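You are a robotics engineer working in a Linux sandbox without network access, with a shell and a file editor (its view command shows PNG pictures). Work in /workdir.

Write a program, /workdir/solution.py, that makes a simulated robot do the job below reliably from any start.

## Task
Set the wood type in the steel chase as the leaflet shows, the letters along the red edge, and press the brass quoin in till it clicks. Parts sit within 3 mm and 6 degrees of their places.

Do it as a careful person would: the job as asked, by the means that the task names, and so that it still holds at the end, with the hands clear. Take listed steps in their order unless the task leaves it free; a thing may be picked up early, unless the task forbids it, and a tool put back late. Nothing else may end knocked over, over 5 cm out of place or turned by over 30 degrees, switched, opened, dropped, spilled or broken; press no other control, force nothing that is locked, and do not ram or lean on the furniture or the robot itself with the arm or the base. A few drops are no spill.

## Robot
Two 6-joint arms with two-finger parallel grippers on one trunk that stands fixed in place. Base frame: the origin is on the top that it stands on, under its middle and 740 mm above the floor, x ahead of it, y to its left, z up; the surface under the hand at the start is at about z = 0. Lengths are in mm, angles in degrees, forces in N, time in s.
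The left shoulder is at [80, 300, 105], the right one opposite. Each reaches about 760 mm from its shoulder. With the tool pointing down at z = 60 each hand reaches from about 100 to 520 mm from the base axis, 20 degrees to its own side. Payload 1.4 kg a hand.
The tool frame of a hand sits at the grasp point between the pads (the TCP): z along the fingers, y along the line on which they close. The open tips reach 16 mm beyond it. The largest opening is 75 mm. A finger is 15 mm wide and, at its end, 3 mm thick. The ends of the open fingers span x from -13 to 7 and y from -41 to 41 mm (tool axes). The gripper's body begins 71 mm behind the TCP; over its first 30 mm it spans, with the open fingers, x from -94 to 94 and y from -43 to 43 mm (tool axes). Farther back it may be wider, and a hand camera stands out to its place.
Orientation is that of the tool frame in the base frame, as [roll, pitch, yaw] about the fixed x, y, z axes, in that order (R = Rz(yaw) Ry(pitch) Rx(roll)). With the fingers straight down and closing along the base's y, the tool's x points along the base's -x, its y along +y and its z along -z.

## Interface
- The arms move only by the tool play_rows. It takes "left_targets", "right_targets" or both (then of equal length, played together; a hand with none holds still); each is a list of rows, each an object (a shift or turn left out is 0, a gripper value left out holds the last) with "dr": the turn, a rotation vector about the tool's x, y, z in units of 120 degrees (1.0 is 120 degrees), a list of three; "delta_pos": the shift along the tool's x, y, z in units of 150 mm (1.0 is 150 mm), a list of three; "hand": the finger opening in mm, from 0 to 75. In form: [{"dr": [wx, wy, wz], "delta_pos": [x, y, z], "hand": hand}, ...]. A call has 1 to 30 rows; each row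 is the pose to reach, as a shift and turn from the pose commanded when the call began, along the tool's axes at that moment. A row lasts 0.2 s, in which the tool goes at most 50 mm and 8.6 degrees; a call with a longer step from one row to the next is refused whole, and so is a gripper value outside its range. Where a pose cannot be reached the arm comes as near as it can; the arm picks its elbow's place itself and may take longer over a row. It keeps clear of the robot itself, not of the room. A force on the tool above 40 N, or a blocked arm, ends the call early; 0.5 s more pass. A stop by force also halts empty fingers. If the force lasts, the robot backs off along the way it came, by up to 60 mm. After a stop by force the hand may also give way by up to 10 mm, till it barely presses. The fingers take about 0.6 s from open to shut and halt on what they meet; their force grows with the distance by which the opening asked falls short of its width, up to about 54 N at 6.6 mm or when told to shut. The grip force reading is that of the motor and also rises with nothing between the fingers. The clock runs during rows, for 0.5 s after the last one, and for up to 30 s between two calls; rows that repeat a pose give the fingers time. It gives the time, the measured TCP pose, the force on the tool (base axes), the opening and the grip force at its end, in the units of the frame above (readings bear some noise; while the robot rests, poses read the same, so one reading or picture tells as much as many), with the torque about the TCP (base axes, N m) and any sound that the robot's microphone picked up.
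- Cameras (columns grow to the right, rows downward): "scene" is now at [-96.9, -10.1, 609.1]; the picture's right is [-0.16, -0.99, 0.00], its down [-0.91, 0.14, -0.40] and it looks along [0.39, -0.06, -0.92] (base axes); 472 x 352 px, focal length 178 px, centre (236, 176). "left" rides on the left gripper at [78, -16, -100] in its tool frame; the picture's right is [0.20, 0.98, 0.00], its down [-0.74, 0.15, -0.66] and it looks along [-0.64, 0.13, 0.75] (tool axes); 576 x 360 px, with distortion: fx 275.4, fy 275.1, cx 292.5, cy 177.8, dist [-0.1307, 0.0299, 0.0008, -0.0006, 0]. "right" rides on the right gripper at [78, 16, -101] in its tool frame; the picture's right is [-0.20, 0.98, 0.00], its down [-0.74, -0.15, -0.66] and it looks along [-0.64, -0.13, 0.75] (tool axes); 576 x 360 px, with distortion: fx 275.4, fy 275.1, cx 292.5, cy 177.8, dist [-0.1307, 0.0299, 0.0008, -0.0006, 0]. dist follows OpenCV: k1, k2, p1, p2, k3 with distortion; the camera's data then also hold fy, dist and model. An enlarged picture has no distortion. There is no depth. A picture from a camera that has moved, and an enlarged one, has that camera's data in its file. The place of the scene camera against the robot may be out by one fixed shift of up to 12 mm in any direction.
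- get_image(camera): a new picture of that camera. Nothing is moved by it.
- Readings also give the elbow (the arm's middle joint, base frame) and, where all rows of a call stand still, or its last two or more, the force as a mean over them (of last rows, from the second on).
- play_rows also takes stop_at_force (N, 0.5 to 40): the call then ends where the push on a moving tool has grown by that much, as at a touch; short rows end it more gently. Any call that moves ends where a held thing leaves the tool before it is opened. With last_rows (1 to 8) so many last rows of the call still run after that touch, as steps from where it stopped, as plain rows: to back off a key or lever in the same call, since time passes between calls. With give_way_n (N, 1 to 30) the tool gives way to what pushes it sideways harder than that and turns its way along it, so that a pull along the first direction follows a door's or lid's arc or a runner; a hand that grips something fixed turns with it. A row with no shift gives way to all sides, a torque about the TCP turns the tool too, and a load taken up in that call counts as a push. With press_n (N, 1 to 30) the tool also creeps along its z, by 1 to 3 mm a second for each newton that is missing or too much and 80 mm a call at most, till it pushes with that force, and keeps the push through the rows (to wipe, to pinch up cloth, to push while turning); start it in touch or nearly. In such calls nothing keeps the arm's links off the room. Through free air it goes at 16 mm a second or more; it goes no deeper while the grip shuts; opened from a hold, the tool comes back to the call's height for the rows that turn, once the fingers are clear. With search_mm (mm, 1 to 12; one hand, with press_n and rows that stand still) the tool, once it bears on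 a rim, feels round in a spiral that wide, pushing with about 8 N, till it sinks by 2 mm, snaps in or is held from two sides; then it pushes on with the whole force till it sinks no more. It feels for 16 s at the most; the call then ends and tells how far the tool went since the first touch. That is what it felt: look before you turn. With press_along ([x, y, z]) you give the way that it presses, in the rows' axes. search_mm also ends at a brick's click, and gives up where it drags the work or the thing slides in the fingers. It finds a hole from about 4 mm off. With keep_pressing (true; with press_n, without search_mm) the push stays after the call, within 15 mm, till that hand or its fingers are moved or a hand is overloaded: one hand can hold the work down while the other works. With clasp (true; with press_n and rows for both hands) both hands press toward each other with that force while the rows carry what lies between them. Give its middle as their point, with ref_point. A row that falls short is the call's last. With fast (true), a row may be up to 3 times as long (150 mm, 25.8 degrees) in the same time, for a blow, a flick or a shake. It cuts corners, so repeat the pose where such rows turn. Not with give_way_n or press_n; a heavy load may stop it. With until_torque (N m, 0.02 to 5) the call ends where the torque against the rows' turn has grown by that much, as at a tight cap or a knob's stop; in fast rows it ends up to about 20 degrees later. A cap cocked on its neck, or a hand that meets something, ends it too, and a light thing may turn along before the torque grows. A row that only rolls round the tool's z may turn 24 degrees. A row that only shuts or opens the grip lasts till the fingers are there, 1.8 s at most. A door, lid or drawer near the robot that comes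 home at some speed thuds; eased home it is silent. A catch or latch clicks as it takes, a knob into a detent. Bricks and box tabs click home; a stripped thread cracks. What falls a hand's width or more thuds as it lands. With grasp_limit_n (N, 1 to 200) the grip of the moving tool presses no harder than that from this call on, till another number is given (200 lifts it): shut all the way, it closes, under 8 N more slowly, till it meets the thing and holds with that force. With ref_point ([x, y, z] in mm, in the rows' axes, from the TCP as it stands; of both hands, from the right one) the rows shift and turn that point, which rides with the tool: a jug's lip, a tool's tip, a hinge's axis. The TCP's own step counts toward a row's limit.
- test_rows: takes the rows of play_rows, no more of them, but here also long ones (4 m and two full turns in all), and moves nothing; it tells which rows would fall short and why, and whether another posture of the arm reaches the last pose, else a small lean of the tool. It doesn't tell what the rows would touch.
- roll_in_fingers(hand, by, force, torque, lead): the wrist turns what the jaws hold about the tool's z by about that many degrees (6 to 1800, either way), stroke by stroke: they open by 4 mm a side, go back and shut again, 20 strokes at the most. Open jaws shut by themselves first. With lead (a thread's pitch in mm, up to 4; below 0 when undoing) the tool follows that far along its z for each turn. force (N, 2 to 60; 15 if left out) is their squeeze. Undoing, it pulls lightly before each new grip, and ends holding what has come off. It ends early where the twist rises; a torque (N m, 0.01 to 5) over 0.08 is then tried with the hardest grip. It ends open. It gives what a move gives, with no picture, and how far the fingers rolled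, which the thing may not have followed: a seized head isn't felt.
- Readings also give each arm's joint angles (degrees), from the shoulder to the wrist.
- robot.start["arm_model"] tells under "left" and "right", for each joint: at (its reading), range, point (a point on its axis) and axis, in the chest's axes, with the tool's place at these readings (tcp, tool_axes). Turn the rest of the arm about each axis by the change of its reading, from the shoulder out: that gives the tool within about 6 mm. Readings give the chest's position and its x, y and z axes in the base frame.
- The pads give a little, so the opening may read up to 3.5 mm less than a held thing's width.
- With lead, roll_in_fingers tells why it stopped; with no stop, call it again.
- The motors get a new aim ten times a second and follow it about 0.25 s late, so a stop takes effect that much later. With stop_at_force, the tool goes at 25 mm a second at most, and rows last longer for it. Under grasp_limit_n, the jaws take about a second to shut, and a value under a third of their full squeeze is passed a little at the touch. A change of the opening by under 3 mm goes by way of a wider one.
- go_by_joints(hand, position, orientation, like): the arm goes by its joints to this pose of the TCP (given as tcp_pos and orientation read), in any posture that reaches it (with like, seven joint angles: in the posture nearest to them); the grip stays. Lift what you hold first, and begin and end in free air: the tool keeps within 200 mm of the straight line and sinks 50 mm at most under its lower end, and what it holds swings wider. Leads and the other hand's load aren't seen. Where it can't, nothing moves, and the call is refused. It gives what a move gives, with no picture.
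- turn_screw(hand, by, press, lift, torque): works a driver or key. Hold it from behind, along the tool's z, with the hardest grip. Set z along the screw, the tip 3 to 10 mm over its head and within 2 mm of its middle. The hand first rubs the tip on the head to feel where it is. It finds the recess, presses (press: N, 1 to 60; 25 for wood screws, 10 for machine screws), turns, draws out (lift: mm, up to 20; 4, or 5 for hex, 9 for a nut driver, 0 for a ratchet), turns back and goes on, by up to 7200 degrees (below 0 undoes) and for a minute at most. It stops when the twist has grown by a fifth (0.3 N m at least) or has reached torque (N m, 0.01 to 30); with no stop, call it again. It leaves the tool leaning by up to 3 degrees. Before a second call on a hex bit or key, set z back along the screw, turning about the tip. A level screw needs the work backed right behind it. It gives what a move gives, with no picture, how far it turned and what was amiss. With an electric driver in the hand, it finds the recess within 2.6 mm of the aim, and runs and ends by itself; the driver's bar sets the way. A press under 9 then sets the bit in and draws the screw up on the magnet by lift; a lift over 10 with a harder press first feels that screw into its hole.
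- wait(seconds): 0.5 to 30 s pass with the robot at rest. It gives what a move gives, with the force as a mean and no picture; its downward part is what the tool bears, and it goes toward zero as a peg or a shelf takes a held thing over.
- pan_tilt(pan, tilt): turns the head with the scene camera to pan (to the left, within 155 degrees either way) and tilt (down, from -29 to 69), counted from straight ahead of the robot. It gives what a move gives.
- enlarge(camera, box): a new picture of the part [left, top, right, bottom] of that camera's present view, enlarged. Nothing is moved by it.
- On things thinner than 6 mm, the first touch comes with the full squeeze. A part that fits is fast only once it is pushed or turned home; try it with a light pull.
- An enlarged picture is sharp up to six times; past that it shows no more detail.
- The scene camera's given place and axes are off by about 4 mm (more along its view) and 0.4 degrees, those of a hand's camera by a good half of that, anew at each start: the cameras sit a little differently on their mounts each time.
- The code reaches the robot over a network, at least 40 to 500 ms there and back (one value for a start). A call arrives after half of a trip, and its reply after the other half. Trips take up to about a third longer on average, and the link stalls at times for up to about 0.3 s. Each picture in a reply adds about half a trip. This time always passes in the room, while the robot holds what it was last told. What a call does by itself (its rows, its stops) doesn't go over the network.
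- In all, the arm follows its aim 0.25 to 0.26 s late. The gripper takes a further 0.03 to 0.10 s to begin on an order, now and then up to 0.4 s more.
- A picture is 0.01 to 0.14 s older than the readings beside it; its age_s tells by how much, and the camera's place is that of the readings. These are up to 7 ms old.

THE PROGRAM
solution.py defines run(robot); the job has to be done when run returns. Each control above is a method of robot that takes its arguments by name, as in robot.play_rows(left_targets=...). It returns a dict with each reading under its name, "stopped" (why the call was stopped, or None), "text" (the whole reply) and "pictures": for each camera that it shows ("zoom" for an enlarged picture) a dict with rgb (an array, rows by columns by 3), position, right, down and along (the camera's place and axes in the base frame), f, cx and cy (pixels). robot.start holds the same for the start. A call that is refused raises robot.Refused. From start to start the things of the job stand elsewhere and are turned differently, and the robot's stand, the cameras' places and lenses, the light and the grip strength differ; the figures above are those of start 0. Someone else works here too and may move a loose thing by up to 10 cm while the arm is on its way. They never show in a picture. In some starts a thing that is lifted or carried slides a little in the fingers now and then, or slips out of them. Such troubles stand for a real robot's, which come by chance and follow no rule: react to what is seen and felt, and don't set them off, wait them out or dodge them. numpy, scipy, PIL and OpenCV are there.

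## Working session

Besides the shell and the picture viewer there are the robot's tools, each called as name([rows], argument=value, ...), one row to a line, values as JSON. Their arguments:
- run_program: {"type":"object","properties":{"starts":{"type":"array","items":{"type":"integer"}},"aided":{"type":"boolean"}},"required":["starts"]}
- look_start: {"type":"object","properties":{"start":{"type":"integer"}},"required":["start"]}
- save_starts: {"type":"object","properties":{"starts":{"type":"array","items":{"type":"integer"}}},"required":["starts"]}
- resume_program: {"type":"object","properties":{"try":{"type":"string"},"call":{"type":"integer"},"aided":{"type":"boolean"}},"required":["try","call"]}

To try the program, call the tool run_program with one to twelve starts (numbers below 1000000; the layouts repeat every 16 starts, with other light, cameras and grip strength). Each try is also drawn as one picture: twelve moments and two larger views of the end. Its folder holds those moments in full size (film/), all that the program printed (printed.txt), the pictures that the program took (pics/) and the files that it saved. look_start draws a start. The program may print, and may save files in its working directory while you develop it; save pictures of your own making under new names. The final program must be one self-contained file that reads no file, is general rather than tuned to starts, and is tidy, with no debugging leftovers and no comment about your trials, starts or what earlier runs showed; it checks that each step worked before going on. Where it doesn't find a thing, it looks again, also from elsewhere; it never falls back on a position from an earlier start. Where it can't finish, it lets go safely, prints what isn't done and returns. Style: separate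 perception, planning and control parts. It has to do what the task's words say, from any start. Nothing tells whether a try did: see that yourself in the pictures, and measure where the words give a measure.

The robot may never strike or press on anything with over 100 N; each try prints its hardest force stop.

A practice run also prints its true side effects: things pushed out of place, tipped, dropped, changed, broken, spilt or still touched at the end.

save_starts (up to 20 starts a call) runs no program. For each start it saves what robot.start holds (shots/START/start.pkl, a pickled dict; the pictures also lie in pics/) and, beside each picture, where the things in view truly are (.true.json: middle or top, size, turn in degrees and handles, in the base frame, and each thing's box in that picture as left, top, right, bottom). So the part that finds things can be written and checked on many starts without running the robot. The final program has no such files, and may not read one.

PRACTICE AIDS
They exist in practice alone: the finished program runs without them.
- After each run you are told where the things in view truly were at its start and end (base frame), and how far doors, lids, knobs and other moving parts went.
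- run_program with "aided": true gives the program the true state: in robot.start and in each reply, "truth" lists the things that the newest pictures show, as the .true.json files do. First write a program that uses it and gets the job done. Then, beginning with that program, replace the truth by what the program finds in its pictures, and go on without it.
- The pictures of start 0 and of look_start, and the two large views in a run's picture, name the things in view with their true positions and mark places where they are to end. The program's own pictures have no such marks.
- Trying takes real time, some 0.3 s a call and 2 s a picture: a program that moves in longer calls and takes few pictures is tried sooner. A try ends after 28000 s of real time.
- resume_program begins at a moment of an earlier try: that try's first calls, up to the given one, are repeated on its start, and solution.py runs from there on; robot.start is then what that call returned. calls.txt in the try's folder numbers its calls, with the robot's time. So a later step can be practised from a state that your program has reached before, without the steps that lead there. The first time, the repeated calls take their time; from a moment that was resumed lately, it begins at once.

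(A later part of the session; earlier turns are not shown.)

```bash
cd /workdir; cat src/p6_plans*
```

```text
# ======================================================================================
# Planning: where the arms may go, and how each part gets to its place
# ======================================================================================

CARRY = 46          # height of a carried part's underside over the table
HOVER = 45          # how far back from a grasp the hand stops to look
STEEPEST = 38       # the most that the hand leans near the table
SET_TIPS = 12       # height of the fingertips on a part that is to be set: they clear the chase


@dataclass
class Slot:
    """A place in the forme; its pose is in the chase's frame."""
    kind: Kind
    row: int
    pose: np.ndarray
    ends_row: bool

    def offset(self, part, chase):
        """The step from the slot to a part, in the chase's axes."""
        pose = inverse(chase.pose) @ part.pose
        return step_between(self.pose, pose @ HALF_TURN if self.kind.reversible and pose[0, 0] < 0 else pose)

    def lag(self, part, chase):
        """How far a part has yet to be pushed toward the red edge; None unless it stands ready for that."""
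        x, y, z, *lean, yaw = self.offset(part, chase)
        level = z < 12 and norm(lean) < 9 if self.kind is QUOIN else z < 2.5 and norm(lean) < 4.5
        if level and -2.5 < x < (2.5 if self.ends_row else 6) and -16 < y < 3 and abs(yaw) < 9:
            return self.kind.width / 2 * math.radians(max(abs(yaw) - 0.7, 0)) - y
        return None


def forme_slots():
    slots, far = [], OPENING[1] / 2
    for index, row in enumerate(FORME):
        left = -OPENING[0] / 2
        for count, kind in enumerate(row, 1):
            slots.append(Slot(kind, index, pose_of([left + kind.width / 2, far - kind.depth / 2, FLOOR]), count == len(row)))
            left += kind.width
        far -= row[0].depth
    return slots


SLOTS = forme_slots()


@dataclass
class Grasp:
    """A hold on a part: the tool's pose in the part's frame, and the width between the fingers."""
    arm: "Arm"
    pose: np.ndarray
    width: float
    opening: float = 0.0    # of the fingers on their way in and out
    cost: float = 0.0


@dataclass
class Move:
    """A grasp, and where the part is put down for another one; None where it goes into the chase."""
    grasp: Grasp
    rest: np.ndarray
    cost: float


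@lru_cache
def hand_points(opening):
    """Points all over the fingers, the hand's body and its camera."""
    points = [raster(np.linspace(-100, -4, 9), np.linspace(-44, 44, 9), [-67, -96, -125]),
              raster(np.linspace(10, 88, 7), np.linspace(-22, 22, 3), [-92, -112])]
    levels, backs, thicks = np.array(FINGER[::-1]).T
    for z in np.r_[np.arange(TIP, -20, -4), -28, -37, -46, -60]:
        back, thick = np.interp(z, levels, backs), np.interp(z, levels, thicks)
        xs = np.linspace(back, FINGER_FRONT, round((FINGER_FRONT - back) / 6) + 1)
        points.append(raster(xs, np.outer([1, -1], [opening / 2, opening / 2 + thick]).ravel(), [z]))
    return np.vstack(points)


def lean_of(tool):
    return math.degrees(math.acos(np.clip(-tool[2, 2], -1, 1)))


def backed(tool, distance):
    return shifted(tool, -distance * tool[:3, 2])


def steepest(part):
    """The most that a hand at this part leans."""
    return 64 if part.is_on_end else STEEPEST


def hover_over(tool):
    if lean_of(tool) > STEEPEST + 10:
        return backed(tool, HOVER + 10)
    return shifted(backed(tool, HOVER / 2), EZ * HOVER / 2)


class Space:
    """A map of how high things stand, widened by margins."""

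    LOW, SHAPE, CELL = np.array([-300, -900]), (600, 900), 2.0
    MARGINS = (2, 6, 12)

    def __init__(self, scene, postures, without=None):
        """postures are the joint angles at which each arm stands while the other one moves."""
        self.idle = {arm: other.kinematics.balls(angles) for arm in postures
                     for other, angles in postures.items() if other is not arm}
        self.effort = 0     # poses looked at
        heights = np.zeros(self.SHAPE, np.float32)
        solids = [scene.mat.corners, *STAND]
        for thing in scene.around(without):
            berth = np.array([0, 10, 10]) * thing.is_on_end
            solids += [apply(thing.pose, box_corners(low - berth, high + berth)) for low, high in thing.kind.solids]
        for points in sorted(solids, key=lambda points: points[:, 2].max()):
            cells = np.round(16 * (points[:, 1::-1] - self.LOW[::-1]) / self.CELL).astype(np.int32)
            cv2.fillConvexPoly(heights, cv2.convexHull(cells), points[:, 2].max(), shift=4)
        x = self.LOW[0] + self.CELL * np.arange(self.SHAPE[0])
        heights = np.maximum(heights, np.float32((x - scene.leaflet_foot) * LEAFLET_SLOPE)[:, None])
        self.maps = [cv2.dilate(heights, cv2.getStructuringElement(cv2.MORPH_ELLIPSE, (margin + 1,) * 2)) + min(margin, 7)
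                     for margin in self.MARGINS]

    def _cells(self, points):
        cells = np.clip(np.round((points[:, :2] - self.LOW) / self.CELL), 0, np.subtract(self.SHAPE, 1))
        return tuple(cells.astype(int).T)

    def heights(self, points):
        return self.maps[0][self._cells(points)]

    def margin(self, points):
        """The widest of the margins that all these points keep; 0 for none."""
        cells = self._cells(points)
        return max((margin for margin, heights in zip(self.MARGINS, self.maps) if (points[:, 2] > heights[cells]).all()), default=0)

    def has_room(self, kind, rest):
        """Whether a part can be put down on the mat at this pose."""
        return self.margin(apply(rest, kind.edges.points) + 8 * EZ) >= 6

    def pose_cost(self, arm, tool, opening, carried=None):
        """How awkward a pose of the tool is; infinite where it can't be taken."""
        self.effort += 1
        if arm.kinematics.room(arm.kinematics.solve(tool)) < -8:
            return math.inf
        hand = hand_points(round(opening))
        if carried is not None:
            hand = np.vstack([hand, carried])
        margin = self.margin(apply(tool, hand))
        if not margin:
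            return math.inf
        angles = arm.solve(tool)
        room = arm.kinematics.room(angles)
        if room < 3:
            return math.inf
        to_base = arm.kinematics.base_gap(angles, apply(arm.kinematics.forward(angles), hand_points(75)))
        balls = arm.kinematics.balls(angles)
        links = apply(tool @ inverse(arm.kinematics.forward(angles)), balls[balls[:, 4] > 0, :3])
        skin = (links[:, None] + BALL * balls[balls[:, 4] > 0, 3, None, None]).reshape(-1, 3)
        others = self.idle[arm]
        to_other = (norm(balls[:, None, :3] - others[:, :3], axis=2) - balls[:, None, 3] - others[:, 3]).min()
        if to_base < 1 or to_other < 10 or not self.margin(skin):
            return math.inf
        reach = norm(tool[:2, 3] - arm.kinematics.points[0, :2])
        return (3 / margin + 6 / room + 20 / (to_base + 3) + (lean_of(tool) / 40) ** 2 + (max(reach - 400, 0) / 110) ** 2)

    def routes(self, arm, target, opening, carried=None):
        """Joint angles along each free way to a pose: straight, over the top, or drawn in to the base."""
        start, end = arm.angles, arm.angles_for(target)
        ends = arm.pose, target
        base = arm.kinematics.points[0]

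        def drawn_in(tool, height):
            heading = unit((tool[:3, 3] - base) * [1, 1, 0])
            upright = turn_onto(tool[:3, 2], -EZ) @ tool[:3, :3]
            return pose_of(base * [1, 1, 0] + 270 * heading + height * EZ, upright)

        detours = [[], *([shifted(tool, EZ * rise) for tool in ends] for rise in (25, 60)),
                   [drawn_in(ends[0], 110)], [drawn_in(ends[1], 110)], [drawn_in(tool, 110) for tool in ends],
                   [shifted(ends[0], EZ * 40), *(drawn_in(tool, 150) for tool in ends), shifted(ends[1], EZ * 40)]]
        for limit in (2.5, math.inf):
            for detour in detours:
                stops = [start, *map(arm.solve, detour), end]
                if any(arm.kinematics.room(angles) < 1 for angles in stops[1:-1]):
                    continue
                path = [angles for a, b in zip(stops, stops[1:]) for angles in arm.kinematics.sweep(a, b)]
                costs = [self.pose_cost(arm, arm.pose_at(angles), opening if row > 2 else max(opening, arm.opening), carried)
                         for row, angles in enumerate(path)]
                if max(costs[1:], default=0) < min(limit + max(costs[0], costs[-1]), math.inf):
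                    yield path


def tool_axes(closing, approach):
    return np.array([np.cross(closing, approach), closing, approach]).T


def setting_grasps(arm, kind):
    """The holds by which an arm sets a part: across its depth, with the fingers clear of its left neighbour."""
    facing = -arm.outward
    if kind.is_block:
        offset = max((13.5 if facing > 0 else 8) - kind.width / 2, 0)
    else:
        offset = 10 * facing        # so that the hand's camera sees one end
    pose = pose_of([offset, 0, SET_TIPS + 3 * (kind is QUOIN) + TIP], tool_axes(-EY * facing, -EZ))
    poses = [pose, HALF_TURN @ pose] if kind.reversible else [pose]
    return [Grasp(arm, pose, kind.depth) for pose in poses]


def setting_costs(space, chase, arms, slot):
    """How awkward a slot is for each arm that reaches it."""
    tools = {arm: shifted(chase.pose @ slot.pose @ setting_grasps(arm, slot.kind)[0].pose, EZ * 45) for arm in arms}
    costs = {arm: 1.5 * space.pose_cost(arm, tool, slot.kind.depth) for arm, tool in tools.items()}
    return {arm: cost for arm, cost in costs.items() if cost < math.inf}


def moving_grasps(arm, part, thorough):
    """Holds across either of a part's level sides, with the hand upright or leaning. They are at its
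    middle; the thorough ones also higher up, and toward the ends of a long part."""
    kind = part.kind
    upward = np.abs(part.pose[2, :3]).argmax()
    down = -np.eye(3)[upward] * np.sign(part.pose[2, upward])
    sizes = kind.high - kind.low
    leans = (0, -20, 20, -STEEPEST, STEEPEST) + (-10, 10, -29, 29, -45, 45) * thorough
    rises, offsets = (0, 0.2 * sizes[upward]), (0,) if kind.is_block else (10, 35, -35)
    if part.is_on_end:
        leans, rises, offsets = (-70, -62, -52, 52, 62, 70), (10, 30), (0,)
    elif upward == 1 and not kind.is_block:
        rises = np.add(rises, 4 - sizes[upward] / 2)
    for axis, sign, lean, rise, offset in itertools.product(range(3), (1, -1), leans, rises[:1 + thorough], offsets[:1 + 2 * thorough]):
        if axis != upward and sizes[axis] < 60:
            closing = sign * np.eye(3)[axis]
            approach = turn(closing * lean) @ down
            tips = EZ * (kind.height if axis == 2 else kind.body) / 2 - approach * (1 + abs(lean) / 15)
            tips = tips - rise * down + offset * np.cross(closing, down)
            yield Grasp(arm, pose_of(tips - TIP * approach, tool_axes(closing, approach)), sizes[axis],
                        cost=1.5 * (rise > rises[0]) + 1.5 * (abs(offset) > 10))


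def can_set(arm, kind, grasp):
    """Whether a hold, as it has turned out, is near enough to one for setting."""
    steps = [step_between(planned.pose, grasp) for planned in setting_grasps(arm, kind)]
    return any(abs(x) < (4 if kind.is_block else 15) and -3.5 < z < 5 and norm(swing) < 12 for x, _, z, *swing in steps)


def put_down_pose(kind, rest, grasp, ground):
    """How a part is held as it is let go to fall into a pose of rest; None where it wouldn't."""
    tool = rest @ grasp
    excess = lean_of(tool) - steepest(Thing(kind, rest))
    if excess > (18 if kind.is_block else 6):
        return None
    if excess > 0 and kind.is_block:
        rest = nudged(rest, np.r_[0, 0, 0, unit(np.cross(tool[:3, 2], -EZ)) * excess])
    return ground.rested(kind, rest)


class Planner:
    """Finds the fewest moves that bring a part to its slot or, with no slot, out of the way."""

    EFFORT = 8000       # poses that are looked at for each number of moves

    def __init__(self, scene, postures, part, slot, barred=()):
        self.scene, self.arms, self.part, self.kind, self.slot = scene, list(postures), part, part.kind, slot
        self.space, self.barred = Space(scene, postures, part), barred
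        self.setters = setting_costs(self.space, scene.chase, self.arms, slot) if slot else {}
        self.onward = {}

    def priced(self, grasp, pose):
        """The grasp with its opening, and the cost added that it has for a part at this pose."""
        tool, best = pose @ grasp.pose, replace(grasp, cost=math.inf)
        if lean_of(tool) > steepest(Thing(self.kind, pose)) + 8 or any(
                arm is grasp.arm and np.less(gap_between(tool, failed), (8, 8)).all() for arm, failed in self.barred):
            return best
        for room, penalty in ((12, 0), (6, 1)):
            opening = grasp.width + room
            if best.cost > penalty + 1.5:
                cost = self.space.pose_cost(grasp.arm, tool, opening) + penalty
                if cost < best.cost:
                    best = replace(grasp, opening=opening, cost=cost)
        if best.cost < math.inf:
            best.cost += grasp.cost + 0.3 * self.space.pose_cost(grasp.arm, hover_over(tool), best.opening)
        return best

    def direct(self, pose):
        moves = [Move(grasp, None, grasp.cost + cost) for arm, cost in self.setters.items()
                 for grasp in (self.priced(grasp, pose) for grasp in setting_grasps(arm, self.kind))]
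        return min(moves, key=lambda move: move.cost, default=Move(None, None, math.inf))

    @cached_property
    def spots(self):
        """Free places on the mat, the handy ones first."""
        cells = apply(self.scene.mat.pose, raster(range(-110, 111, 20), range(-360, 361, 20), [0]))
        radius = norm(self.kind.high[:2])
        free = np.min([thing.distance(cells + 8 * EZ) for thing in self.scene.around(self.part)], 0)
        free = np.minimum(free, self.scene.mat.inset(cells) + 15) - radius
        merit = np.minimum(free, 55) - 0.12 * norm(cells - self.scene.chase.middle, axis=1) - 0.05 * norm(cells - self.part.middle, axis=1)
        spots = []
        for index in np.argsort(-merit):
            if free[index] > (12 if self.kind.is_block else -35) and all(norm(cells[index] - spot) > 55 for spot in spots):
                spots.append(cells[index])
        return spots[:14]

    def rests(self, upright):
        """Poses of rest at the free places."""
        sides = SIDES[:1] if upright else SIDES[::-1] if self.slot else SIDES[:4 + 2 * self.kind.is_block]
        for spot, side, yaw in itertools.product(self.spots, sides, range(0, 360, 30)):
            rotation = turn(EZ * yaw) @ side
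            lowest = (rotation[2] * np.array([self.kind.low, self.kind.high])).min(0).sum()
            yield pose_of(spot - rotation @ self.kind.middle * [1, 1, 0] - EZ * lowest, rotation)

    def relay(self, grasps, relays, patience):
        """The cheapest putting down from one of these grasps, as the first of so many.
        patience is the number of rests that are still tried once one will do."""
        best, tried = Move(None, None, math.inf), 0
        for index, rest in enumerate(self.rests(relays == 1) if grasps else ()):
            tried += best.cost < math.inf
            if tried > patience or self.space.effort > self.EFFORT:
                break
            limit = steepest(Thing(self.kind, rest)) + (18 if self.kind.is_block else 6)
            fitting = [grasp for grasp in grasps if lean_of(rest @ grasp.pose) < limit]
            if not fitting or not self.space.has_room(self.kind, rest):
                continue
            for grasp in fitting:
                if grasp.cost + self.onward.get((index, relays), 0) + 0.5 > best.cost:
                    break
                down = self.priced(grasp, put_down_pose(self.kind, rest, grasp.pose, self.scene.ground))
                if down.cost < best.cost:
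                    if (index, relays) not in self.onward:
                        self.onward[index, relays] = self.best(rest, relays - 1).cost if self.slot else 0
                    cost = down.cost + self.onward[index, relays]
                    if cost < best.cost:
                        best = Move(replace(grasp, opening=min(grasp.opening, down.opening)), rest, cost)
        return best

    def best(self, pose, relays):
        """The cheapest first move of those that set the part after so many puttings down."""
        if not relays:
            return self.direct(pose)
        first = pose is self.part.pose
        grasps = [self.priced(grasp, pose) for arm in self.arms
                  for grasp in moving_grasps(arm, Thing(self.kind, pose), first)]
        grasps = sorted((grasp for grasp in grasps if grasp.cost < math.inf), key=lambda grasp: grasp.cost)
        return self.relay(grasps[:30], relays, 60 if first and relays == 1 else 0)

    def next_move(self):
        """The move to make next; None where there is none."""
        best = Move(None, None, math.inf)
        for relays in range(4 if self.setters else 0 if self.slot else 3):
            if best.cost > 5 * relays + 2 and (relays < 2 or best.cost == math.inf):
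                self.space.effort = 0
                move = self.best(self.part.pose, relays)
                move.cost += 3 * relays
                best = min(best, move, key=lambda move: move.cost)
        return best if best.cost < math.inf else None

    def next_rest(self, grasp):
        """Where to put down the part that is held so; None where there is no place."""
        for relays in (1, 2, 3):
            self.space.effort = 0
            move = self.relay([grasp], relays, 60 if relays == 1 else 0)
            if move.cost < math.inf:
                return move
        return None


def blockers(scene, postures, part, slot, barred):
    """The loose parts in the way of the hand that would take this one, were they not there."""
    move = Planner(replace(scene, loose=[part]), postures, part, slot, barred).next_move()
    if not move:
        return []
    hand = apply(part.pose @ move.grasp.pose, hand_points(round(move.grasp.opening)))
    gaps = {other: other.distance(hand).min() for other in scene.loose if other is not part}
    return sorted((other for other in gaps if gaps[other] < 30), key=gaps.get)


def clear_spots(scene, arm):
    """Bare places on the mat in easy reach of an arm, the best first."""
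    cells = apply(scene.mat.pose, raster(range(-100, 101, 20), range(-340, 341, 20), [0]))
    free = np.min([scene.mat.inset(cells)] + [thing.distance(cells) for thing in scene.things], 0)
    reach = norm((cells - arm.kinematics.points[0])[:, :2], axis=1)
    merit = np.minimum(free, 90) - 0.2 * np.abs(reach - 320) - 0.1 * norm(cells - scene.mat.pose[:3, 3], axis=1)
    return cells[np.argsort(-merit)][:72:12]


def viewpoints(space, arms, spot):
    """Arms and tool poses from which a hand's camera looks down on a spot, the handiest first."""
    found = []
    for arm, heading, lean in itertools.product(arms, range(0, 360, 45), (-20, 0, 20)):
        rotation = upright(heading) @ turn(EY * lean)
        tool = pose_of(spot - rotation @ (arm.mount[:3, 3] + [-85, 0, 225]), rotation)
        found.append((space.pose_cost(arm, tool, 75), arm, tool))
    return [(arm, tool) for cost, arm, tool in sorted(found, key=lambda each: each[0]) if cost < math.inf]
```

```bash
cd /workdir; cat src/p7_arm* src/p8_eyes*
```

```text
# ======================================================================================
# Control: one arm
# ======================================================================================

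DEAD_BAND = np.array([0.28, 0.6, 0.6, 0.35, 0.33, 0.48])   # degrees that each joint trails by, at first
HEAVY = np.array([0, 1, 1, 0, 0, 0], bool)      # joints that stick, and then move by a jerk


def take_picture(robot, camera, box=None):
    if box is None:
        return View(robot.get_image(camera=camera)["pictures"][camera])
    return View(robot.enlarge(camera=camera, box=[int(edge) for edge in box])["pictures"]["zoom"])


class ArmModel:
    """Learns from located pictures where the tool truly is at given joint readings."""

    PRIOR = [1] * 3 + [2.5] * 3 + [0.1, 0.2, 0.6, 0.6] + [13] * 3 + [0.7] * 2 + [0.5] * 3 + [0.3] * 3 + [0.12] * 6
    SAG, PLAY = [0, 0, 1.2, 1.2], [-0.1, 0, 0, 0, -0.05, -0.1]
    NOISE = np.array([0.6, 0.6, 0.4, 0.12, 0.12, 0.15])

    def __init__(self, kinematics):
        self.kinematics = kinematics
        self.weights = np.r_[np.zeros(6), self.SAG, np.zeros(11), self.PLAY]
        self.doubt = np.diag(np.square(self.PRIOR))
        self.last_fix = None

    def _causes(self, angles, senses):
        """What offsets, sag, the base's seat, the camera's seat and play do to the tool."""
        tool, points, axes = self.kinematics.chain(angles)
        tcp = tool[:3, 3]
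        joints = np.vstack([np.radians(np.cross(axes, tcp - points)).T, axes.T])
        wrist = points[5] + axes[5] * ((points[4] - points[5]) @ axes[5])
        masses = ((1.2, points[1:3].mean(0), 1), (1.0, points[2:4].mean(0), 2), (0.4, points[3], 2),
                  (0.7, wrist, 3), (0.7, wrist + 75 * tool[:3, 2], 5))
        torques = [sum(-9.81e-3 * mass * np.cross(at - points[j], EZ) @ axes[j]
                       for mass, at, link in masses if link >= j) for j in range(1, 5)]
        base_tilt = np.vstack([np.radians(np.cross([EX, EY], tcp - points[0])).T, np.eye(3, 2)])
        return np.hstack([joints, joints[:, 1:5] * torques, np.eye(6, 3), base_tilt,
                          np.kron(np.eye(2), tool[:3, :3]), joints * senses])

    def error(self, angles, senses):
        """The step from the pose that is read to the true one."""
        step = self._causes(angles, senses) @ self.weights
        if self.last_fix:
            there, left_over = self.last_fix
            step = step + left_over * math.exp(-(norm(angles - there) / 30) ** 2)
        return step

    def error_doubt(self, angles, senses):
        causes = self._causes(angles, senses)
        return causes @ self.doubt @ causes.T + np.diag(self.NOISE ** 2)

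    def learn(self, angles, senses, step, anchored):
        """Takes in a measured error; its x and y count only where the grid cell is beyond doubt."""
        used = slice(0 if anchored else 2, 6)
        causes = self._causes(angles, senses)
        gain = self.doubt @ causes[used].T @ np.linalg.inv(self.error_doubt(angles, senses)[used, used])
        self.weights = self.weights + gain @ (step - causes @ self.weights)[used]
        self.doubt = self.doubt - gain @ causes[used] @ self.doubt
        self.last_fix = angles, step - causes @ self.weights


class Arm:
    """Moves one hand to true poses, leading each joint by what its friction holds back."""

    def __init__(self, robot, side):
        start = robot.start
        self.robot, self.side, self.outward = robot, side, 1 if side == "left" else -1
        chest = pose_of(start["chest position"], np.array(start["chest axes"]).T)
        self.kinematics = Kinematics(start["arm_model"][side], chest)
        self.model = ArmModel(self.kinematics)
        self.bias, self.band = np.zeros(6), DEAD_BAND
        self.senses = np.zeros(6)
        self.heard = []         # the sounds during this arm's moves
        self._take(start)
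        self.given_mount = inverse(self.reading) @ View(start["pictures"][side]).pose
        self.mount = self.given_mount
        self.held = None        # the part in the hand, with its pose in the tool's frame
        self.command = self.reading         # the pose that the robot was last told
        self.is_synced = False              # whether that is known exactly
        self.aim = self.goal = self.angles  # that pose's joint angles, and those it is meant to bring about

    def _take(self, reply):
        rotation = Rotation.from_euler("xyz", reply[self.side + "_orientation"], degrees=True)
        self.reading = pose_of(reply[self.side + "_tcp_pos"], rotation.as_matrix())
        self.opening = reply[self.side + "_opening"]
        self.force = np.array(reply[self.side + "_ft_force"])
        self.heard.append(reply.get("heard") or "")
        self.reply = reply

    def _angles_of(self, reading):
        angles = self.kinematics.solve(reading)
        if angles is None:
            raise Trouble(f"a pose is out of the {self.side} arm's reach")
        return angles

    @property
    def angles(self):
        return self._angles_of(self.reading)

    @property
    def pose(self):
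        """Where the tool truly is, as well as is known."""
        return nudged(self.reading, self.model.error(self.angles, self.senses))

    def pose_at(self, angles):
        return nudged(self.kinematics.forward(angles), self.model.error(angles, self.senses))

    def solve(self, target, rounds=1):
        """The joint readings at which the tool truly is at the target; None out of reach."""
        angles = self.kinematics.solve(target)
        for _ in range(rounds):
            if angles is not None:
                angles = self.kinematics.solve(nudged(target, -self.model.error(angles, self.senses)))
        return angles

    def angles_for(self, target):
        angles = self.solve(target, 3)
        if angles is None:
            raise Trouble(f"a pose is out of the {self.side} arm's reach")
        return angles

    def sync(self):
        """Makes the robot's commanded pose known again, by sending it to where it is."""
        orientation = Rotation.from_matrix(self.reading[:3, :3]).as_euler("xyz", degrees=True)
        self.command = self.reading
        self.aim = self.goal = self.angles
        self.is_synced = False
        with suppress(self.robot.Refused):
            self._take(self.robot.go_by_joints(hand=self.side, position=self.command[:3, 3].tolist(),
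                                               orientation=orientation.tolist()))
            self.is_synced = True
        trace('sync', self.is_synced)

    def _rows(self, commands, opening):
        rows = []
        for command in commands:
            local = inverse(self.command) @ command
            rows.append({"delta_pos": (local[:3, 3] / 150).tolist(),
                         "dr": (turn_vector(local[:3, :3]) / 120).tolist()})
            if opening is not None:
                rows[-1]["hand"] = float(opening)
        return {self.side + "_targets": rows}

    def can_follow(self, path):
        """Whether the robot can go through these joint angles without meeting itself."""
        commands = [self.kinematics.forward(angles + self.bias) for angles in path[::-1][::len(path) // 30 + 1][::-1]]
        try:
            return "short" not in self.robot.test_rows(**self._rows(commands, None))["text"]
        except self.robot.Refused:
            return False

    def play(self, commands, opening=None):
        """Plays commanded poses, and checks that nothing stopped them and that the part is still held."""
        commands = [pose for start, end in zip([self.command, *commands], commands) for pose in line(start, end, 46, 8)]
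        for first in range(0, len(commands), 30):
            batch = commands[first:first + 30]
            try:
                self._take(self.robot.play_rows(**self._rows(batch, opening)))
            except self.robot.Refused as refusal:
                raise Trouble(f"a move was refused: {refusal}") from refusal
            self.command, stopped = batch[-1], self.reply["stopped"]
            if stopped or "short" in self.reply["text"]:
                trace('STOP', self.reply['stopped'], [l for l in self.reply['text'].split('\n') if 'short' in l], self.opening, self.reading[:3, 3].round())
                self.sync()
            if self.held and self.opening < np.ptp(self.held.corners[:, 1]) / 2:
                name, self.held = self.held.kind.name, None
                raise Trouble(f"the {name} slipped out of the {self.side} hand")
            if self.command is not batch[-1]:
                raise Trouble(f"the {self.side} arm was stopped: {stopped or 'out of reach'}")

    def run_joints(self, path, free=True, opening=None):
        """Goes through joint angles; free of contact, it learns from what each joint falls short."""
        start = previous = self.angles if free else self.goal
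        commands = []
        for angles in path:
            self.senses = np.clip(self.senses + (angles - previous) / 0.035, -1, 1)
            self.aim = np.where(angles == previous, self.aim, angles + self.bias + self.senses * self.band)
            commands.append(self.kinematics.forward(self.aim))
            previous = angles
        self.goal = path[-1]
        self.play(commands + commands[-1:], opening)
        if free:
            telling = (self.goal != start) & (~HEAVY | (np.abs(self.angles - start) > 0.3))
            short = np.clip(self.goal - self.angles, -0.25, 0.25) * telling
            self.bias = np.clip(self.bias + 0.55 * short, -DEAD_BAND, DEAD_BAND)
            self.band = np.clip(self.band + 0.15 * short * self.senses, 0.5 * DEAD_BAND, 1.6 * DEAD_BAND)

    def glide(self, *targets, pace=12, free=True, opening=None):
        """Goes in straight lines through true poses, at pace mm a row. Where the way isn't free, they
        may lie beyond what the tool meets; it then pushes like a spring."""
        stops = [self.kinematics.forward(angles)
                 for angles in (self.angles if free else self.goal, *map(self.angles_for, targets))]
        self.run_joints([self._angles_of(pose) for start, end in zip(stops, stops[1:])
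                         for pose in line(start, end, pace, min(pace / 2, 6))], free, opening)

    def _trim(self, step):
        """Makes a small step with the light joints alone."""
        weights, change = np.array([3, 3, 1, 2, 2, 4]), np.zeros(6)
        slope = self.kinematics.jacobian(self.angles)[:, ~HEAVY]
        change[~HEAVY] = np.linalg.lstsq(slope * weights[:, None], step * weights, rcond=None)[0]
        self.run_joints([self.angles + change * (np.abs(change) > 0.04)])

    def settle(self, target, tolerance=0.8, pace=12):
        """Goes to a true pose and trims what is left; gives the distance that remains."""
        self.glide(target, pace=pace)
        for _ in range(4):
            step = step_between(self.pose, target)
            if norm(step[:2]) > 2.5 + tolerance or abs(step[2]) > 1 + tolerance:
                self.glide(target, pace=pace)
            elif norm(step[:2]) > tolerance or norm(step[3:]) > 0.4 + tolerance:
                self._trim(step)
            else:
                break
        trace('   settle', _, step_between(target, self.pose).round(1))
        return gap_between(self.pose, target)[0]

    def relax(self):
        """Stops pushing."""
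        self.goal, self.aim = self.angles, self.angles + self.bias
        self.play([self.kinematics.forward(self.aim)])

    def grip(self, opening):
        self.play([self.command], opening)

    def view(self):
        """A picture by this hand's camera, posed where the camera is thought to be."""
        view = take_picture(self.robot, self.side)
        self.reading = view.pose @ inverse(self.given_mount)
        view.pose = self.pose @ self.mount
        return view

    def fix(self, camera, anchored):
        """Takes in where the camera truly was for its last picture."""
        self.model.learn(self.angles, self.senses, step_between(self.reading, camera @ inverse(self.mount)), anchored)
# ======================================================================================
# Control: taking pictures, and keeping the scene and the arms' models up to date
# ======================================================================================


class Eyes:
    """Looks through the head's camera and those of the hands."""

    SHARP = 1.7     # pixels per mm that it takes to tell the parts apart

    def __init__(self, robot, arms):
        self.robot, self.arms = robot, arms
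        self.scene = None
        self.head = None        # the true pose of the scene camera

    def _enlarged(self, camera, whole, corner, size):
        view = take_picture(self.robot, camera, [*corner, *(corner + size)])
        view.pose = whole.pose
        match_exposure([view], whole)
        return view

    def _tiles(self, camera, whole, points):
        """Enlarged pictures that cover some points of a whole one."""
        pixels = np.clip(whole.project(points), 0, whole.size)
        size = np.round(whole.size / np.clip(self.SHARP / whole.scale(points.mean(0)), 1, 6))
        low = np.minimum(pixels.min(0), whole.size - size)
        high = np.maximum(pixels.max(0) - size, low)
        counts = np.ceil((high - low) / (size - 2)).astype(int) + 1
        return [self._enlarged(camera, whole, corner, size) for corner in raster(*map(np.linspace, low, high, counts))]

    def _hide_arms(self, view):
        for arm in self.arms:
            for start, end, radius in arm.kinematics.bones(arm.angles):
                view.hide(np.vstack([start + BALL * (radius + 10), end + BALL * (radius + 10)]))

    def _hide_hand(self, arm, view, with_part=True):
        tool = view.pose @ inverse(arm.mount)
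        for hull in hand_hulls(arm.opening):
            view.hide(apply(tool, hull))
        if with_part and arm.held:
            view.hide((apply(tool, arm.held.corners)[:, None] + 2 * BALL).reshape(-1, 3))

    def survey(self):
        """Goes over the whole table with the scene camera."""
        whole = take_picture(self.robot, "scene")
        if self.scene:
            whole.pose = self.head
        self._hide_arms(whole)
        mat = self.scene.mat.pose if self.scene else sight_mat(whole)
        if mat is None:
            return
        low, high = (0, mat[1, 3] - 500), (TABLE[1][0], mat[1, 3] + 500)
        tiles = self._tiles("scene", whole, box_corners([*low, 0], [*high, 30]))
        for tile in tiles:
            self._hide_arms(tile)
        if not self.scene:
            mat = find_mat(whole, tiles, mat)
            if mat is None:
                return
            self.scene, self.head = Scene(mat), whole.pose
        top = top_view(tiles, low, high, LEVEL, 1.5)
        self.scene.take_in(top)
        trace('survey', len(tiles), [k.name for k in self.scene.missing], pic=(top, self.scene.things))

    def look(self, arm):
        """A picture by the arm's camera; where the mat shows, the arm learns its true pose from it."""
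        view = arm.view()
        self._hide_hand(arm, view)
        expected, doubt = view.eye.copy(), arm.model.error_doubt(arm.angles, arm.senses)[:2, :2]
        camera = locate_on_grid([view], self.scene.mat.pose)
        if camera is not None:
            view.pose = camera
            anchored = anchor(view, self.scene, expected, doubt)
            arm.fix(view.pose, anchored)
        trace('look', arm.side, ((view.eye - expected).round(1), anchored) if camera is not None else 'NOT LOCATED')
        return view

    def zoom(self, arm, whole, points, with_part=True):
        """An enlarged picture of some points of the hand's last view."""
        pixels = whole.project(points)
        size = np.round(np.clip(max((np.ptp(pixels, axis=0) + 40) / whole.size), 0.25, 1) * whole.size)
        corner = np.clip((pixels.min(0) + pixels.max(0) - size) / 2, 0, whole.size - size)
        view = self._enlarged(arm.side, whole, corner, size)
        view.cast = whole.cast
        self._hide_hand(arm, view, with_part)
        return view

    def _top(self, views, spot, reach):
        top = top_view(views, spot[:2] - reach, spot[:2] + reach, LEVEL, 1.5)
        top.cast = views[0].cast
        return top

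    def review(self, whole, spot):
        """Brings the parts about a spot up to date."""
        if whole.pose[2, 2] < -0.4:
            self.scene.review(self._top([whole], spot, 130), whole)

    def scan(self, arm, spot):
        """Looks closely over the area about a spot."""
        whole = self.look(arm)
        tiles = self._tiles(arm.side, whole, spot + box_corners([-90, -90, 0], [90, 90, 0]))
        for tile in tiles:
            tile.cast = whole.cast
            self._hide_hand(arm, tile)
        top = self._top([whole, *tiles], spot, 130)
        self.scene.take_in(top)
        trace('scan', spot.round(), len(tiles), [k.name for k in self.scene.missing], pic=(top, self.scene.things))

    def find_fingers(self, arm):
        """Measures how the camera sits on the hand, by the open fingers; they need a plain background."""
        view = self.zoom(arm, arm.view(), apply(arm.pose, box_corners([0, -50, 0], [10, 50, 32])))
        view.pose = arm.given_mount
        mount = mount_from_fingers(view, arm.opening)
        if mount is not None:
            arm.mount = mount
        trace('fingers', arm.side, None if mount is None else step_between(arm.given_mount, mount)[:3].round(1))
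        return mount is not None

    def inspect(self, arm, part):
        """Measures a loose part from close by, and reviews what lies about it.
        Gives the part that is found in its place, if any."""
        scene, whole = self.scene, self.look(arm)
        scene.loose.remove(part)
        ground, others = scene.ground, scene.things
        view = self.zoom(arm, whole, part.corners)
        rough = fit_resting(whole, part.kind, part.pose, ground, others, 3)
        seen = fit_resting(view, part.kind, rough.pose, ground, others, 1.2)
        trace('inspect', part.kind.name, round(seen.score, 2), step_between(part.pose, seen.pose).round(1), pic=(view, [seen]))
        if not seen.is_sure or seen.tilt > 45 or not seen.kind.is_block:
            rival = identify(Finder(self._top([whole, view], part.middle, 110), ground), whole, part.middle, scene, seen)
            rival = max(rival, fit_resting(view, rival.kind, rival.pose, ground, others, 1.2), key=lambda thing: thing.score)
            trace('rival', rival.kind.name, round(rival.score, 2), step_between(part.pose, rival.pose).round(1), pic=(whole, [rival]))
            if rival.score > seen.score + 0.04:
                seen = rival
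        if seen.kind is S and seen.is_sure and seen.tilt < 45:
            seen = right_way_round(view, seen)
        if scene.admits(seen):
            scene.loose.append(seen)
        seen.range = 0      # the whole picture has nothing to add
        self.review(whole, part.middle)
        return seen if seen in scene.loose else None

    def measure_held(self, arm, whole):
        """Fits the part in the fingers anew."""
        tool = whole.pose @ inverse(arm.mount)
        view = self.zoom(arm, whole, apply(tool, arm.held.corners), with_part=False)
        seen = fit_held(view, arm.held.kind, tool, tool @ arm.held.pose)
        trace('held', seen.kind.name, round(seen.score, 2), arm.opening, pic=(view, [seen]))
        arm.held = replace(seen, pose=inverse(tool) @ seen.pose)

    def see_chase(self, arm):
        """Measures the chase anew; gives the picture."""
        scene, whole = self.scene, self.look(arm)
        seen = fit(whole, CHASE, scene.chase.pose, [3, 3, 0.01, 0.01, 0.01, 3], 2, scene.around(scene.chase))
        trace('chase', round(seen.score, 2), step_between(scene.chase.pose, seen.pose).round(2), pic=(whole, [seen]))
        if seen.score < 0.45:
            seen = find_chase(self._top([whole], scene.chase.middle, 200))
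            if seen is None:
                raise Trouble("the chase isn't where it was")
        scene.move_chase(seen)
        return whole

    def check(self, arm, part, slot):
        """Measures a part that was left in or near its slot; it is forgotten where it doesn't show."""
        scene, whole = self.scene, self.see_chase(arm)
        scene.loose.remove(part)
        view = self.zoom(arm, whole, part.corners)
        seen = fit_in_chase(view, part, scene.chase.pose @ slot.pose, scene.things)
        trace('check', part.kind.name, round(seen.score, 2), slot.offset(seen, scene.chase).round(1), pic=(view, [seen]))
        if seen.score > 0.42:
            scene.loose.append(seen)
        else:
            self.review(whole, part.middle)
```

```bash
cd /workdir; cat src/p9_hands* src/pa_job*
```

```text
# ======================================================================================
# Control: taking, setting, pushing and pressing parts
# ======================================================================================


class Hands:
    """The two arms, of which one works while the other is folded away."""

    SIDE_GAP = 3.5                              # between a part that comes down and its left neighbour
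    ROW_GAPS = (2.5, 10.5, 9.5, 8.3, 0.5)       # and the row before; a finger has to fit in there

    def __init__(self, arms, eyes):
        self.arms, self.eyes = arms, eyes
        self.parks = {arm: arm.angles for arm in arms}
        self.active = None
        self.calibrated = set()

    @property
    def scene(self):
        return self.eyes.scene

    @property
    def clicked(self):
        """Whether a click was heard since the last part was brought to the chase."""
        return any("snap" in sound or "click" in sound for arm in self.arms for sound in arm.heard)

    def space(self, without=None):
        return Space(self.scene, {arm: arm.angles for arm in self.arms}, without)

    def _travel(self, arm, target, opening=None):
        carried = apply(arm.held.pose, arm.held.kind.edges.points[::3]) if arm.held else None
        routes = self.space().routes(arm, target, arm.opening if opening is None else opening, carried)
        path = next(filter(arm.can_follow, routes), None)
        if path is None:
            raise Trouble(f"the {arm.side} arm has no free way")
        arm.run_joints(path, opening=opening)
        if not arm.is_synced:
            arm.sync()

    def park(self, arms):
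        for arm in sorted(arms, key=lambda arm: arm is not self.active):
            if np.abs(arm.angles - self.parks[arm]).max() < 4:
                continue
            if self.scene:
                self._travel(arm, arm.pose_at(self.parks[arm]))
            else:
                arm.run_joints(arm.kinematics.sweep(arm.angles, self.parks[arm]))

    def go(self, arm, target, opening=None):
        """Takes a free way to a pose, after the other arm has made room."""
        self.take_turn(arm)
        self._travel(arm, target, opening)

    def take_turn(self, arm):
        """Has the other arm make room, and calibrates this one before its first work."""
        self.park([other for other in self.arms if other is not arm])
        self.active = arm
        if arm not in self.calibrated:
            self._calibrate(arm)

    def _calibrate(self, arm):
        """Measures over the bare mat how the camera sits on the hand, and where the hand truly is."""
        self.calibrated.add(arm)
        for spot in clear_spots(self.scene, arm):
            way = unit((spot - arm.kinematics.points[0]) * [1, 1, 0])
            tool = pose_of(spot - 40 * way + 85 * EZ, upright(180 + angle_about(EZ, EX, way)))
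            if self.space().pose_cost(arm, tool, 75) < math.inf:
                self._travel(arm, tool, 75)
                if self.eyes.find_fingers(arm):
                    break
        self.eyes.look(arm)

    def scan(self, spot):
        """Has a hand's camera look over the table about a spot."""
        spot = np.r_[spot[:2], MAT_TOP]
        for arm, tool in viewpoints(self.space(), self.arms, spot)[:1]:
            self.go(arm, tool, 75)
            self.eyes.scan(arm, spot)

    def rise(self, arm):
        """Lifts the hand, with what it holds, clear of the things on the table."""
        points = np.vstack([hand_points(round(arm.opening))] + ([arm.held.corners] if arm.held else []))
        rise = CARRY - apply(arm.pose, points)[:, 2].min()
        if rise > 2:
            arm.glide(shifted(arm.pose, rise * EZ), pace=16)

    def pick(self, part, grasp):
        """Takes a part, unless it turns out to lie otherwise than the grasp was planned for."""
        arm = grasp.arm
        self.go(arm, hover_over(part.pose @ grasp.pose), grasp.opening)
        seen = self.eyes.inspect(arm, part)
        if not seen or seen.kind is not part.kind or np.greater(gap_between(part.pose, seen.pose), (8, 10)).any():
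            return
        tool = seen.pose @ grasp.pose
        if self.space(seen).pose_cost(arm, tool, grasp.opening) == math.inf:
            return
        if not arm.can_follow([arm.angles_for(tool)]):
            raise Trouble(f"the {arm.side} arm can't reach the {part.kind.name}")
        arm.settle(backed(tool, 16), 1.5)
        if arm.settle(tool, pace=6) > 3.5:
            raise Trouble(f"the fingers met something at the {part.kind.name}")
        x, _, z, _, swing, _ = step_between(np.eye(4), inverse(tool) @ arm.pose)
        arm.grip(0)
        trace('gripped', arm.opening, grasp.width, arm.reply[arm.side + '_gripper_force'])
        if not -3.5 < arm.opening - grasp.width < 1.5:
            arm.grip(grasp.opening)
            raise Trouble(f"the fingers didn't close on the {part.kind.name}")
        arm.held = replace(seen, pose=inverse(grasp.pose @ pose_of([x, 0, z], turn(EY * swing))))
        self.scene.loose.remove(seen)
        self.rise(arm)

    def let_go(self, arm, opening):
        arm.relax()
        part, arm.held = replace(arm.held, pose=arm.pose @ arm.held.pose), None
        self.scene.loose.append(part)
        arm.grip(max(opening, arm.opening + 6))
        return part

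    def put_down(self, arm, rest, opening):
        """Leaves the held part on the mat, to be taken again."""
        def tool_at_rest():
            pose = put_down_pose(arm.held.kind, rest, inverse(arm.held.pose), self.scene.ground)
            if pose is None:
                raise Trouble(f"the {arm.held.kind.name} has turned in the fingers")
            return pose @ inverse(arm.held.pose)

        self.go(arm, shifted(tool_at_rest(), EZ * (CARRY - MAT_TOP)))
        whole = self.eyes.look(arm)
        self.eyes.measure_held(arm, whole)
        self.eyes.review(whole, rest[:3, 3])
        tool, space = tool_at_rest(), self.space()
        if space.pose_cost(arm, tool, opening) == math.inf or not space.has_room(arm.held.kind, rest):
            raise Trouble(f"the place for the {arm.held.kind.name} isn't free")
        arm.settle(shifted(tool, EZ * 5))
        arm.glide(shifted(tool, -EZ * 2), pace=3, free=False)
        part = self.let_go(arm, opening)
        x, y, _ = part.middle - apply(rest, part.kind.middle)
        part.pose = shifted(rest, [x, y, 0])
        arm.glide(backed(tool, 14), hover_over(tool), pace=16)

    def drop_gently(self, arm):
        """Lowers the held part onto what lies under it, and lets go."""
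        points = apply(arm.pose, np.vstack([hand_points(round(arm.opening)), arm.held.kind.edges.at(arm.held.pose).points]))
        arm.glide(shifted(arm.pose, -EZ * (points[:, 2] - self.space().heights(points)).min()), pace=5, free=False)
        self.let_go(arm, min(arm.opening + 10, 75))
        self.rise(arm)

    def set_part(self, arm, slot):
        """Stands the held part in the chase, against its left neighbour."""
        kind, scene = slot.kind, self.scene
        if kind.reversible and arm.held.pose[0, 0] * arm.outward > 0:
            arm.held.pose = arm.held.pose @ HALF_TURN
        side, gap = self.SIDE_GAP, self.ROW_GAPS[slot.row]
        if kind.is_block and slot.pose[0, 3] - kind.width / 2 > 1 - OPENING[0] / 2:
            side += max(SLOTS[len(scene.placed) - 1].offset(scene.placed[-1], scene.chase)[0], 0)

        def at(right, near, up, tilt=0.0):
            pivot = pose_of(-EX * kind.width / 2)
            pose = slot.pose @ pose_of([right, -near, up]) @ pivot @ pose_of(rotation=turn(-EY * tilt)) @ inverse(pivot)
            return scene.chase.pose @ pose @ inverse(arm.held.pose)

        def height():
            return slot.offset(replace(arm.held, pose=arm.pose @ arm.held.pose), scene.chase)[2]

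        for each in self.arms:
            each.heard = []
        for attempt in range(3):
            self.go(arm, at(side, gap, CARRY - MAT_TOP))
            self.eyes.measure_held(arm, self.eyes.see_chase(arm))
            if arm.held.score < 0.4 or not can_set(arm, kind, inverse(arm.held.pose)):
                raise Trouble(f"the {kind.name} has shifted in the fingers")
            if gap_between(arm.pose, at(side, gap, CARRY - MAT_TOP))[0] > 15:
                continue
            level, tilt = 12 if kind.is_block and slot.ends_row else 4.5, 5 * (not kind.is_block)
            arm.settle(at(side + attempt, gap, 27, tilt))
            arm.settle(at(side + attempt, gap, level, tilt), pace=5)
            if height() < level + tilt + 4:
                arm.glide(at(-3, gap, level, tilt), at(-2.5, gap, level), at(-1.5, gap, -4), pace=2, free=False)
                for right, up in ((-2.5, -9), (0, -14)):
                    if height() > (7 if kind is QUOIN else 1.5):
                        trace('deeper', round(height(), 1), arm.force)
                        arm.glide(at(right, gap, up), pace=2, free=False)
                trace('down', slot.offset(replace(arm.held, pose=arm.pose @ arm.held.pose), scene.chase).round(1), arm.force)
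                if height() < (9 if kind is QUOIN else 3.5):
                    break
            arm.relax()
            self.rise(arm)
        else:
            raise Trouble(f"the {kind.name} doesn't go into its place")
        if not slot.row:
            arm.glide(at(-1.5, gap, -1), at(-1.5, -2, -1), pace=2, free=False)
            trace('to edge', slot.offset(replace(arm.held, pose=arm.pose @ arm.held.pose), scene.chase).round(1), arm.force)
        part = self.let_go(arm, kind.depth + 7)
        arm.glide(shifted(arm.pose, EZ * 40), pace=20)
        self.eyes.check(arm, part, slot)

    def look_into(self, arm, slot):
        """Looks whether a part that went missing stands in its slot."""
        part = Thing(slot.kind, self.scene.chase.pose @ slot.pose)
        self.go(arm, shifted(part.pose @ setting_grasps(arm, slot.kind)[0].pose, EZ * 45), 75)
        self.scene.loose.append(part)
        self.eyes.check(arm, part, slot)

    def push_home(self, arm, part, slot):
        """Slides a part toward the red edge with the near one of the open fingers; the far one is raised."""
        facing, depth = -arm.outward, part.kind.depth
        rotation = turn(EX * 18) @ tool_axes(-EY * facing, -EZ)
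        x, y = slot.pose[:2, 3] + slot.offset(part, self.scene.chase)[:2] - [0, depth / 2]
        home = slot.pose[1, 3] - depth / 2

        def at(along, up):
            return self.scene.chase.pose @ pose_of([x, along, up] - rotation @ [0, facing * 37.5, TIP], rotation)

        self.go(arm, at(y - 3, 38), 75)
        self.eyes.look(arm)
        arm.settle(at(y - 3, 29))
        arm.settle(at(y - 3, WALL + 3), pace=5)
        arm.glide(at(min(y + 0.5, home), 7.5), at(home + 2.5, 7.5), pace=2, free=False)
        trace('pushed', step_between(at(home, 7.5), arm.pose).round(1), arm.force)
        arm.glide(at(home - 3, 8), at(home - 3, 28), at(home - 3, 52), pace=6, free=False)
        part.pose = self.scene.chase.pose @ slot.pose
        self.eyes.check(arm, part, slot)

    def press(self, arm, part, slot):
        """Presses on the quoin with the shut fingers, harder and harder till it clicks."""
        def at(up):
            return self.scene.chase.pose @ slot.pose @ pose_of(EZ * (QUOIN.height + up + TIP), tool_axes(EY * arm.outward, -EZ))

        self.go(arm, at(35), 0)
        arm.settle(at(slot.offset(part, self.scene.chase)[2] + 6))
        for depth in range(0, 49, 8):
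            arm.glide(at(-depth), pace=3, free=False)
            trace('press', depth, step_between(at(0), arm.pose).round(1), arm.force)
            if self.clicked or arm.force[2] > 25:
                break
        arm.glide(at(10), at(45), pace=6, free=False)
        arm.grip(75)
        self.eyes.check(arm, part, slot)
# ======================================================================================
# The job: what to do next, as judged by what is seen
# ======================================================================================


class Job:
    """Fills the slots of the forme in their order."""

    PATIENCE = 30           # steps that one slot may take
    ASIDE = (0, -50, 55)    # how far the arms are turned outward for a survey

    def __init__(self, robot):
        self.arms = [Arm(robot, side) for side in ("left", "right")]
        self.eyes = Eyes(robot, self.arms)
        self.hands = Hands(self.arms, self.eyes)
        self.barred = []        # grasps that went wrong: arm, tool pose
        self.steps = self.pushes = 0

    @property
    def scene(self):
        return self.eyes.scene

    @property
    def slot(self):
        """The slot that is due; None when all are filled."""
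        return next(iter(SLOTS[len(self.scene.placed) if self.scene else 0:]), None)

    @property
    def candidates(self):
        """The loose parts of the kind that is due, once the chase is found too."""
        return [part for part in self.scene.loose if part.kind is self.slot.kind] if self.scene and self.scene.chase else []

    def _fold(self, near, far):
        """Has the arms park turned outward by these angles: those that stand by the mat, and the others."""
        middle = self.scene.mat.pose[1, 3] if self.scene else 0
        self.hands.parks = {arm: arm.kinematics.folded(arm.outward * (near if arm.outward * middle > -30 else far))
                            for arm in self.arms}

    def _survey(self, outward):
        self._fold(outward, 0)
        self.hands.park(self.arms)
        self.eyes.survey()

    def take_stock(self):
        """Surveys the table, with the arms turned aside in other ways while they may hide something."""
        for outward in self.ASIDE:
            with suppress(Trouble):
                self._survey(outward)
            if self.scene and self.scene.chase and not self.scene.missing:
                return

    def _looks(self):
        """Ever wider looks: about the hand, from the head, at what is in doubt, and all over the table."""
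        if self.hands.active and self.scene.chase:
            spot = self.hands.active.pose[:3, 3]
            yield partial(self.hands.scan, spot)
            if self.scene.chase.distance(spot) < 100:
                yield lambda: self.hands.look_into(self.setter(), self.slot)
        yield from (partial(self._survey, outward) for outward in self.ASIDE)
        if self.scene:
            spots = apply(self.scene.mat.pose, raster((-220, -70, 80), range(-420, 421, 140), [0]))
            bases = np.array([arm.kinematics.points[0] for arm in self.arms])
            spots = sorted(spots, key=lambda spot: norm(bases - spot, axis=1).min())
            yield from (partial(self.hands.scan, spot) for spot in [part.middle for part in self.scene.doubtful] + spots)

    def search(self):
        """Looks till the chase and the part that is due are found."""
        for look in self._looks():
            with suppress(Trouble):
                look()
            if self.candidates:
                return
        self.steps += self.PATIENCE // 3
        raise Trouble(f"the {self.slot.kind.name if self.scene and self.scene.chase else 'chase'} isn't to be seen")

    def plan(self, part, slot):
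        """The part to move next, and how: this one or, where no hand gets at it, one in its way."""
        def movers():
            yield part, slot
            yield from ((other, None) for other in blockers(self.scene, self.hands.parks, part, slot, self.barred))

        for mover, goal in movers():
            for near, far in ((25, 0), (60, 60)):
                self._fold(near, far)
                move = Planner(self.scene, self.hands.parks, mover, goal, self.barred).next_move()
                if move:
                    return mover, move
        self.barred = []
        self.scene.loose.remove(part)
        self.hands.scan(part.middle)
        raise Trouble(f"no hand can take hold of the {part.kind.name}")

    def move(self, part, slot):
        part, move = self.plan(part, slot)
        arm = move.grasp.arm
        trace('== move', part.kind.name, part.middle.round(), arm.side, 'set' if move.rest is None else apply(move.rest, part.kind.middle).round(), round(move.cost, 1), 'lean', round(lean_of(part.pose @ move.grasp.pose)))
        if arm not in self.hands.calibrated:
            self.hands.take_turn(arm)       # what it learns there may call for another plan
            return
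        try:
            self.hands.pick(part, move.grasp)
        except Trouble:
            self.barred.append((arm, part.pose @ move.grasp.pose))
            raise
        if arm.held and move.rest is None:
            self.pushes = 0
            self.hands.set_part(arm, slot)
        elif arm.held:
            self.hands.put_down(arm, move.rest, move.grasp.opening)

    def put_away(self, arm, slot):
        """Frees a hand whose move went wrong."""
        part = replace(arm.held, pose=arm.pose @ arm.held.pose)
        grasp = Grasp(arm, inverse(arm.held.pose), np.ptp(arm.held.corners[:, 1]), opening=75)
        for goal in (slot if slot and slot.kind is part.kind else None, None):
            move = Planner(self.scene, self.hands.parks, part, goal).next_rest(grasp)
            if move:
                return self.hands.put_down(arm, move.rest, move.grasp.opening)
        return self.hands.drop_gently(arm)

    def setter(self):
        """The arm that works best at the slot that is due."""
        setters = setting_costs(Space(self.scene, self.hands.parks), self.scene.chase, self.arms, self.slot)
        if not setters:
            raise Trouble("no arm reaches the chase")
        return min(setters, key=lambda arm: setters[arm] - 2 * (arm is self.hands.active))

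    def step(self):
        """Does the one thing that is due."""
        scene, slot = self.scene, self.slot
        for arm in self.arms:
            if arm.held:
                return self.put_away(arm, slot)
        if not self.candidates:
            return self.search()
        part = min(self.candidates, key=lambda part: norm(slot.offset(part, scene.chase)[:3]))
        strays = [other for other in scene.loose if other is not part and scene.is_in_chase(other)]
        lag = slot.lag(part, scene.chase)
        trace('step', len(scene.placed), part.kind.name, lag and round(lag, 1), self.pushes)
        if strays:
            return self.move(strays[0], None)
        if lag is None or self.pushes > 2 and lag > 3.5:
            return self.move(part, slot)
        if part.kind is QUOIN and not self.hands.clicked:
            self.pushes += 1
            self.steps += 6
            self.hands.press(self.setter(), part, slot)
        elif part.kind is not QUOIN and lag > (2 if slot.row else 3.5) and self.pushes <= 2:
            self.pushes += 1
            self.hands.push_home(self.setter(), part, slot)
        else:
            scene.loose.remove(part)
            scene.placed.append(part)
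            self.barred, self.steps, self.pushes = [], 0, 0
        return None

    def recover(self):
        """Brings the working hand clear after a step that went wrong."""
        if self.hands.active:
            with suppress(Trouble):
                self.hands.active.relax()
                self.hands.rise(self.hands.active)

    def run(self):
        for arm in self.arms:
            arm.sync()
        self.take_stock()
        while self.steps < self.PATIENCE and self.slot:
            self.steps += 1
            try:
                self.step()
            except Trouble as trouble:
                print(f"Going on after this: {trouble}.")
                trace('TROUBLE', trouble)
                self.recover()
        self.finish()

    def finish(self):
        """Lets go, clears the hands, and tells what isn't done."""
        for arm in self.arms:
            if arm.held:
                with suppress(Trouble):
                    self.put_away(arm, None)
            if arm.held:
                with suppress(Trouble):
                    self.hands.drop_gently(arm)
        self._fold(25, 0)
        with suppress(Trouble):
            self.hands.park(self.arms)
        unset = PARTS[len(self.scene.placed):] if self.scene else PARTS
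        if unset:
            print("Not done. Not set:", ", ".join(kind.name for kind in unset))
        else:
            print("The forme is set, and the quoin has clicked.")


def run(robot):
    Job(robot).run()
```

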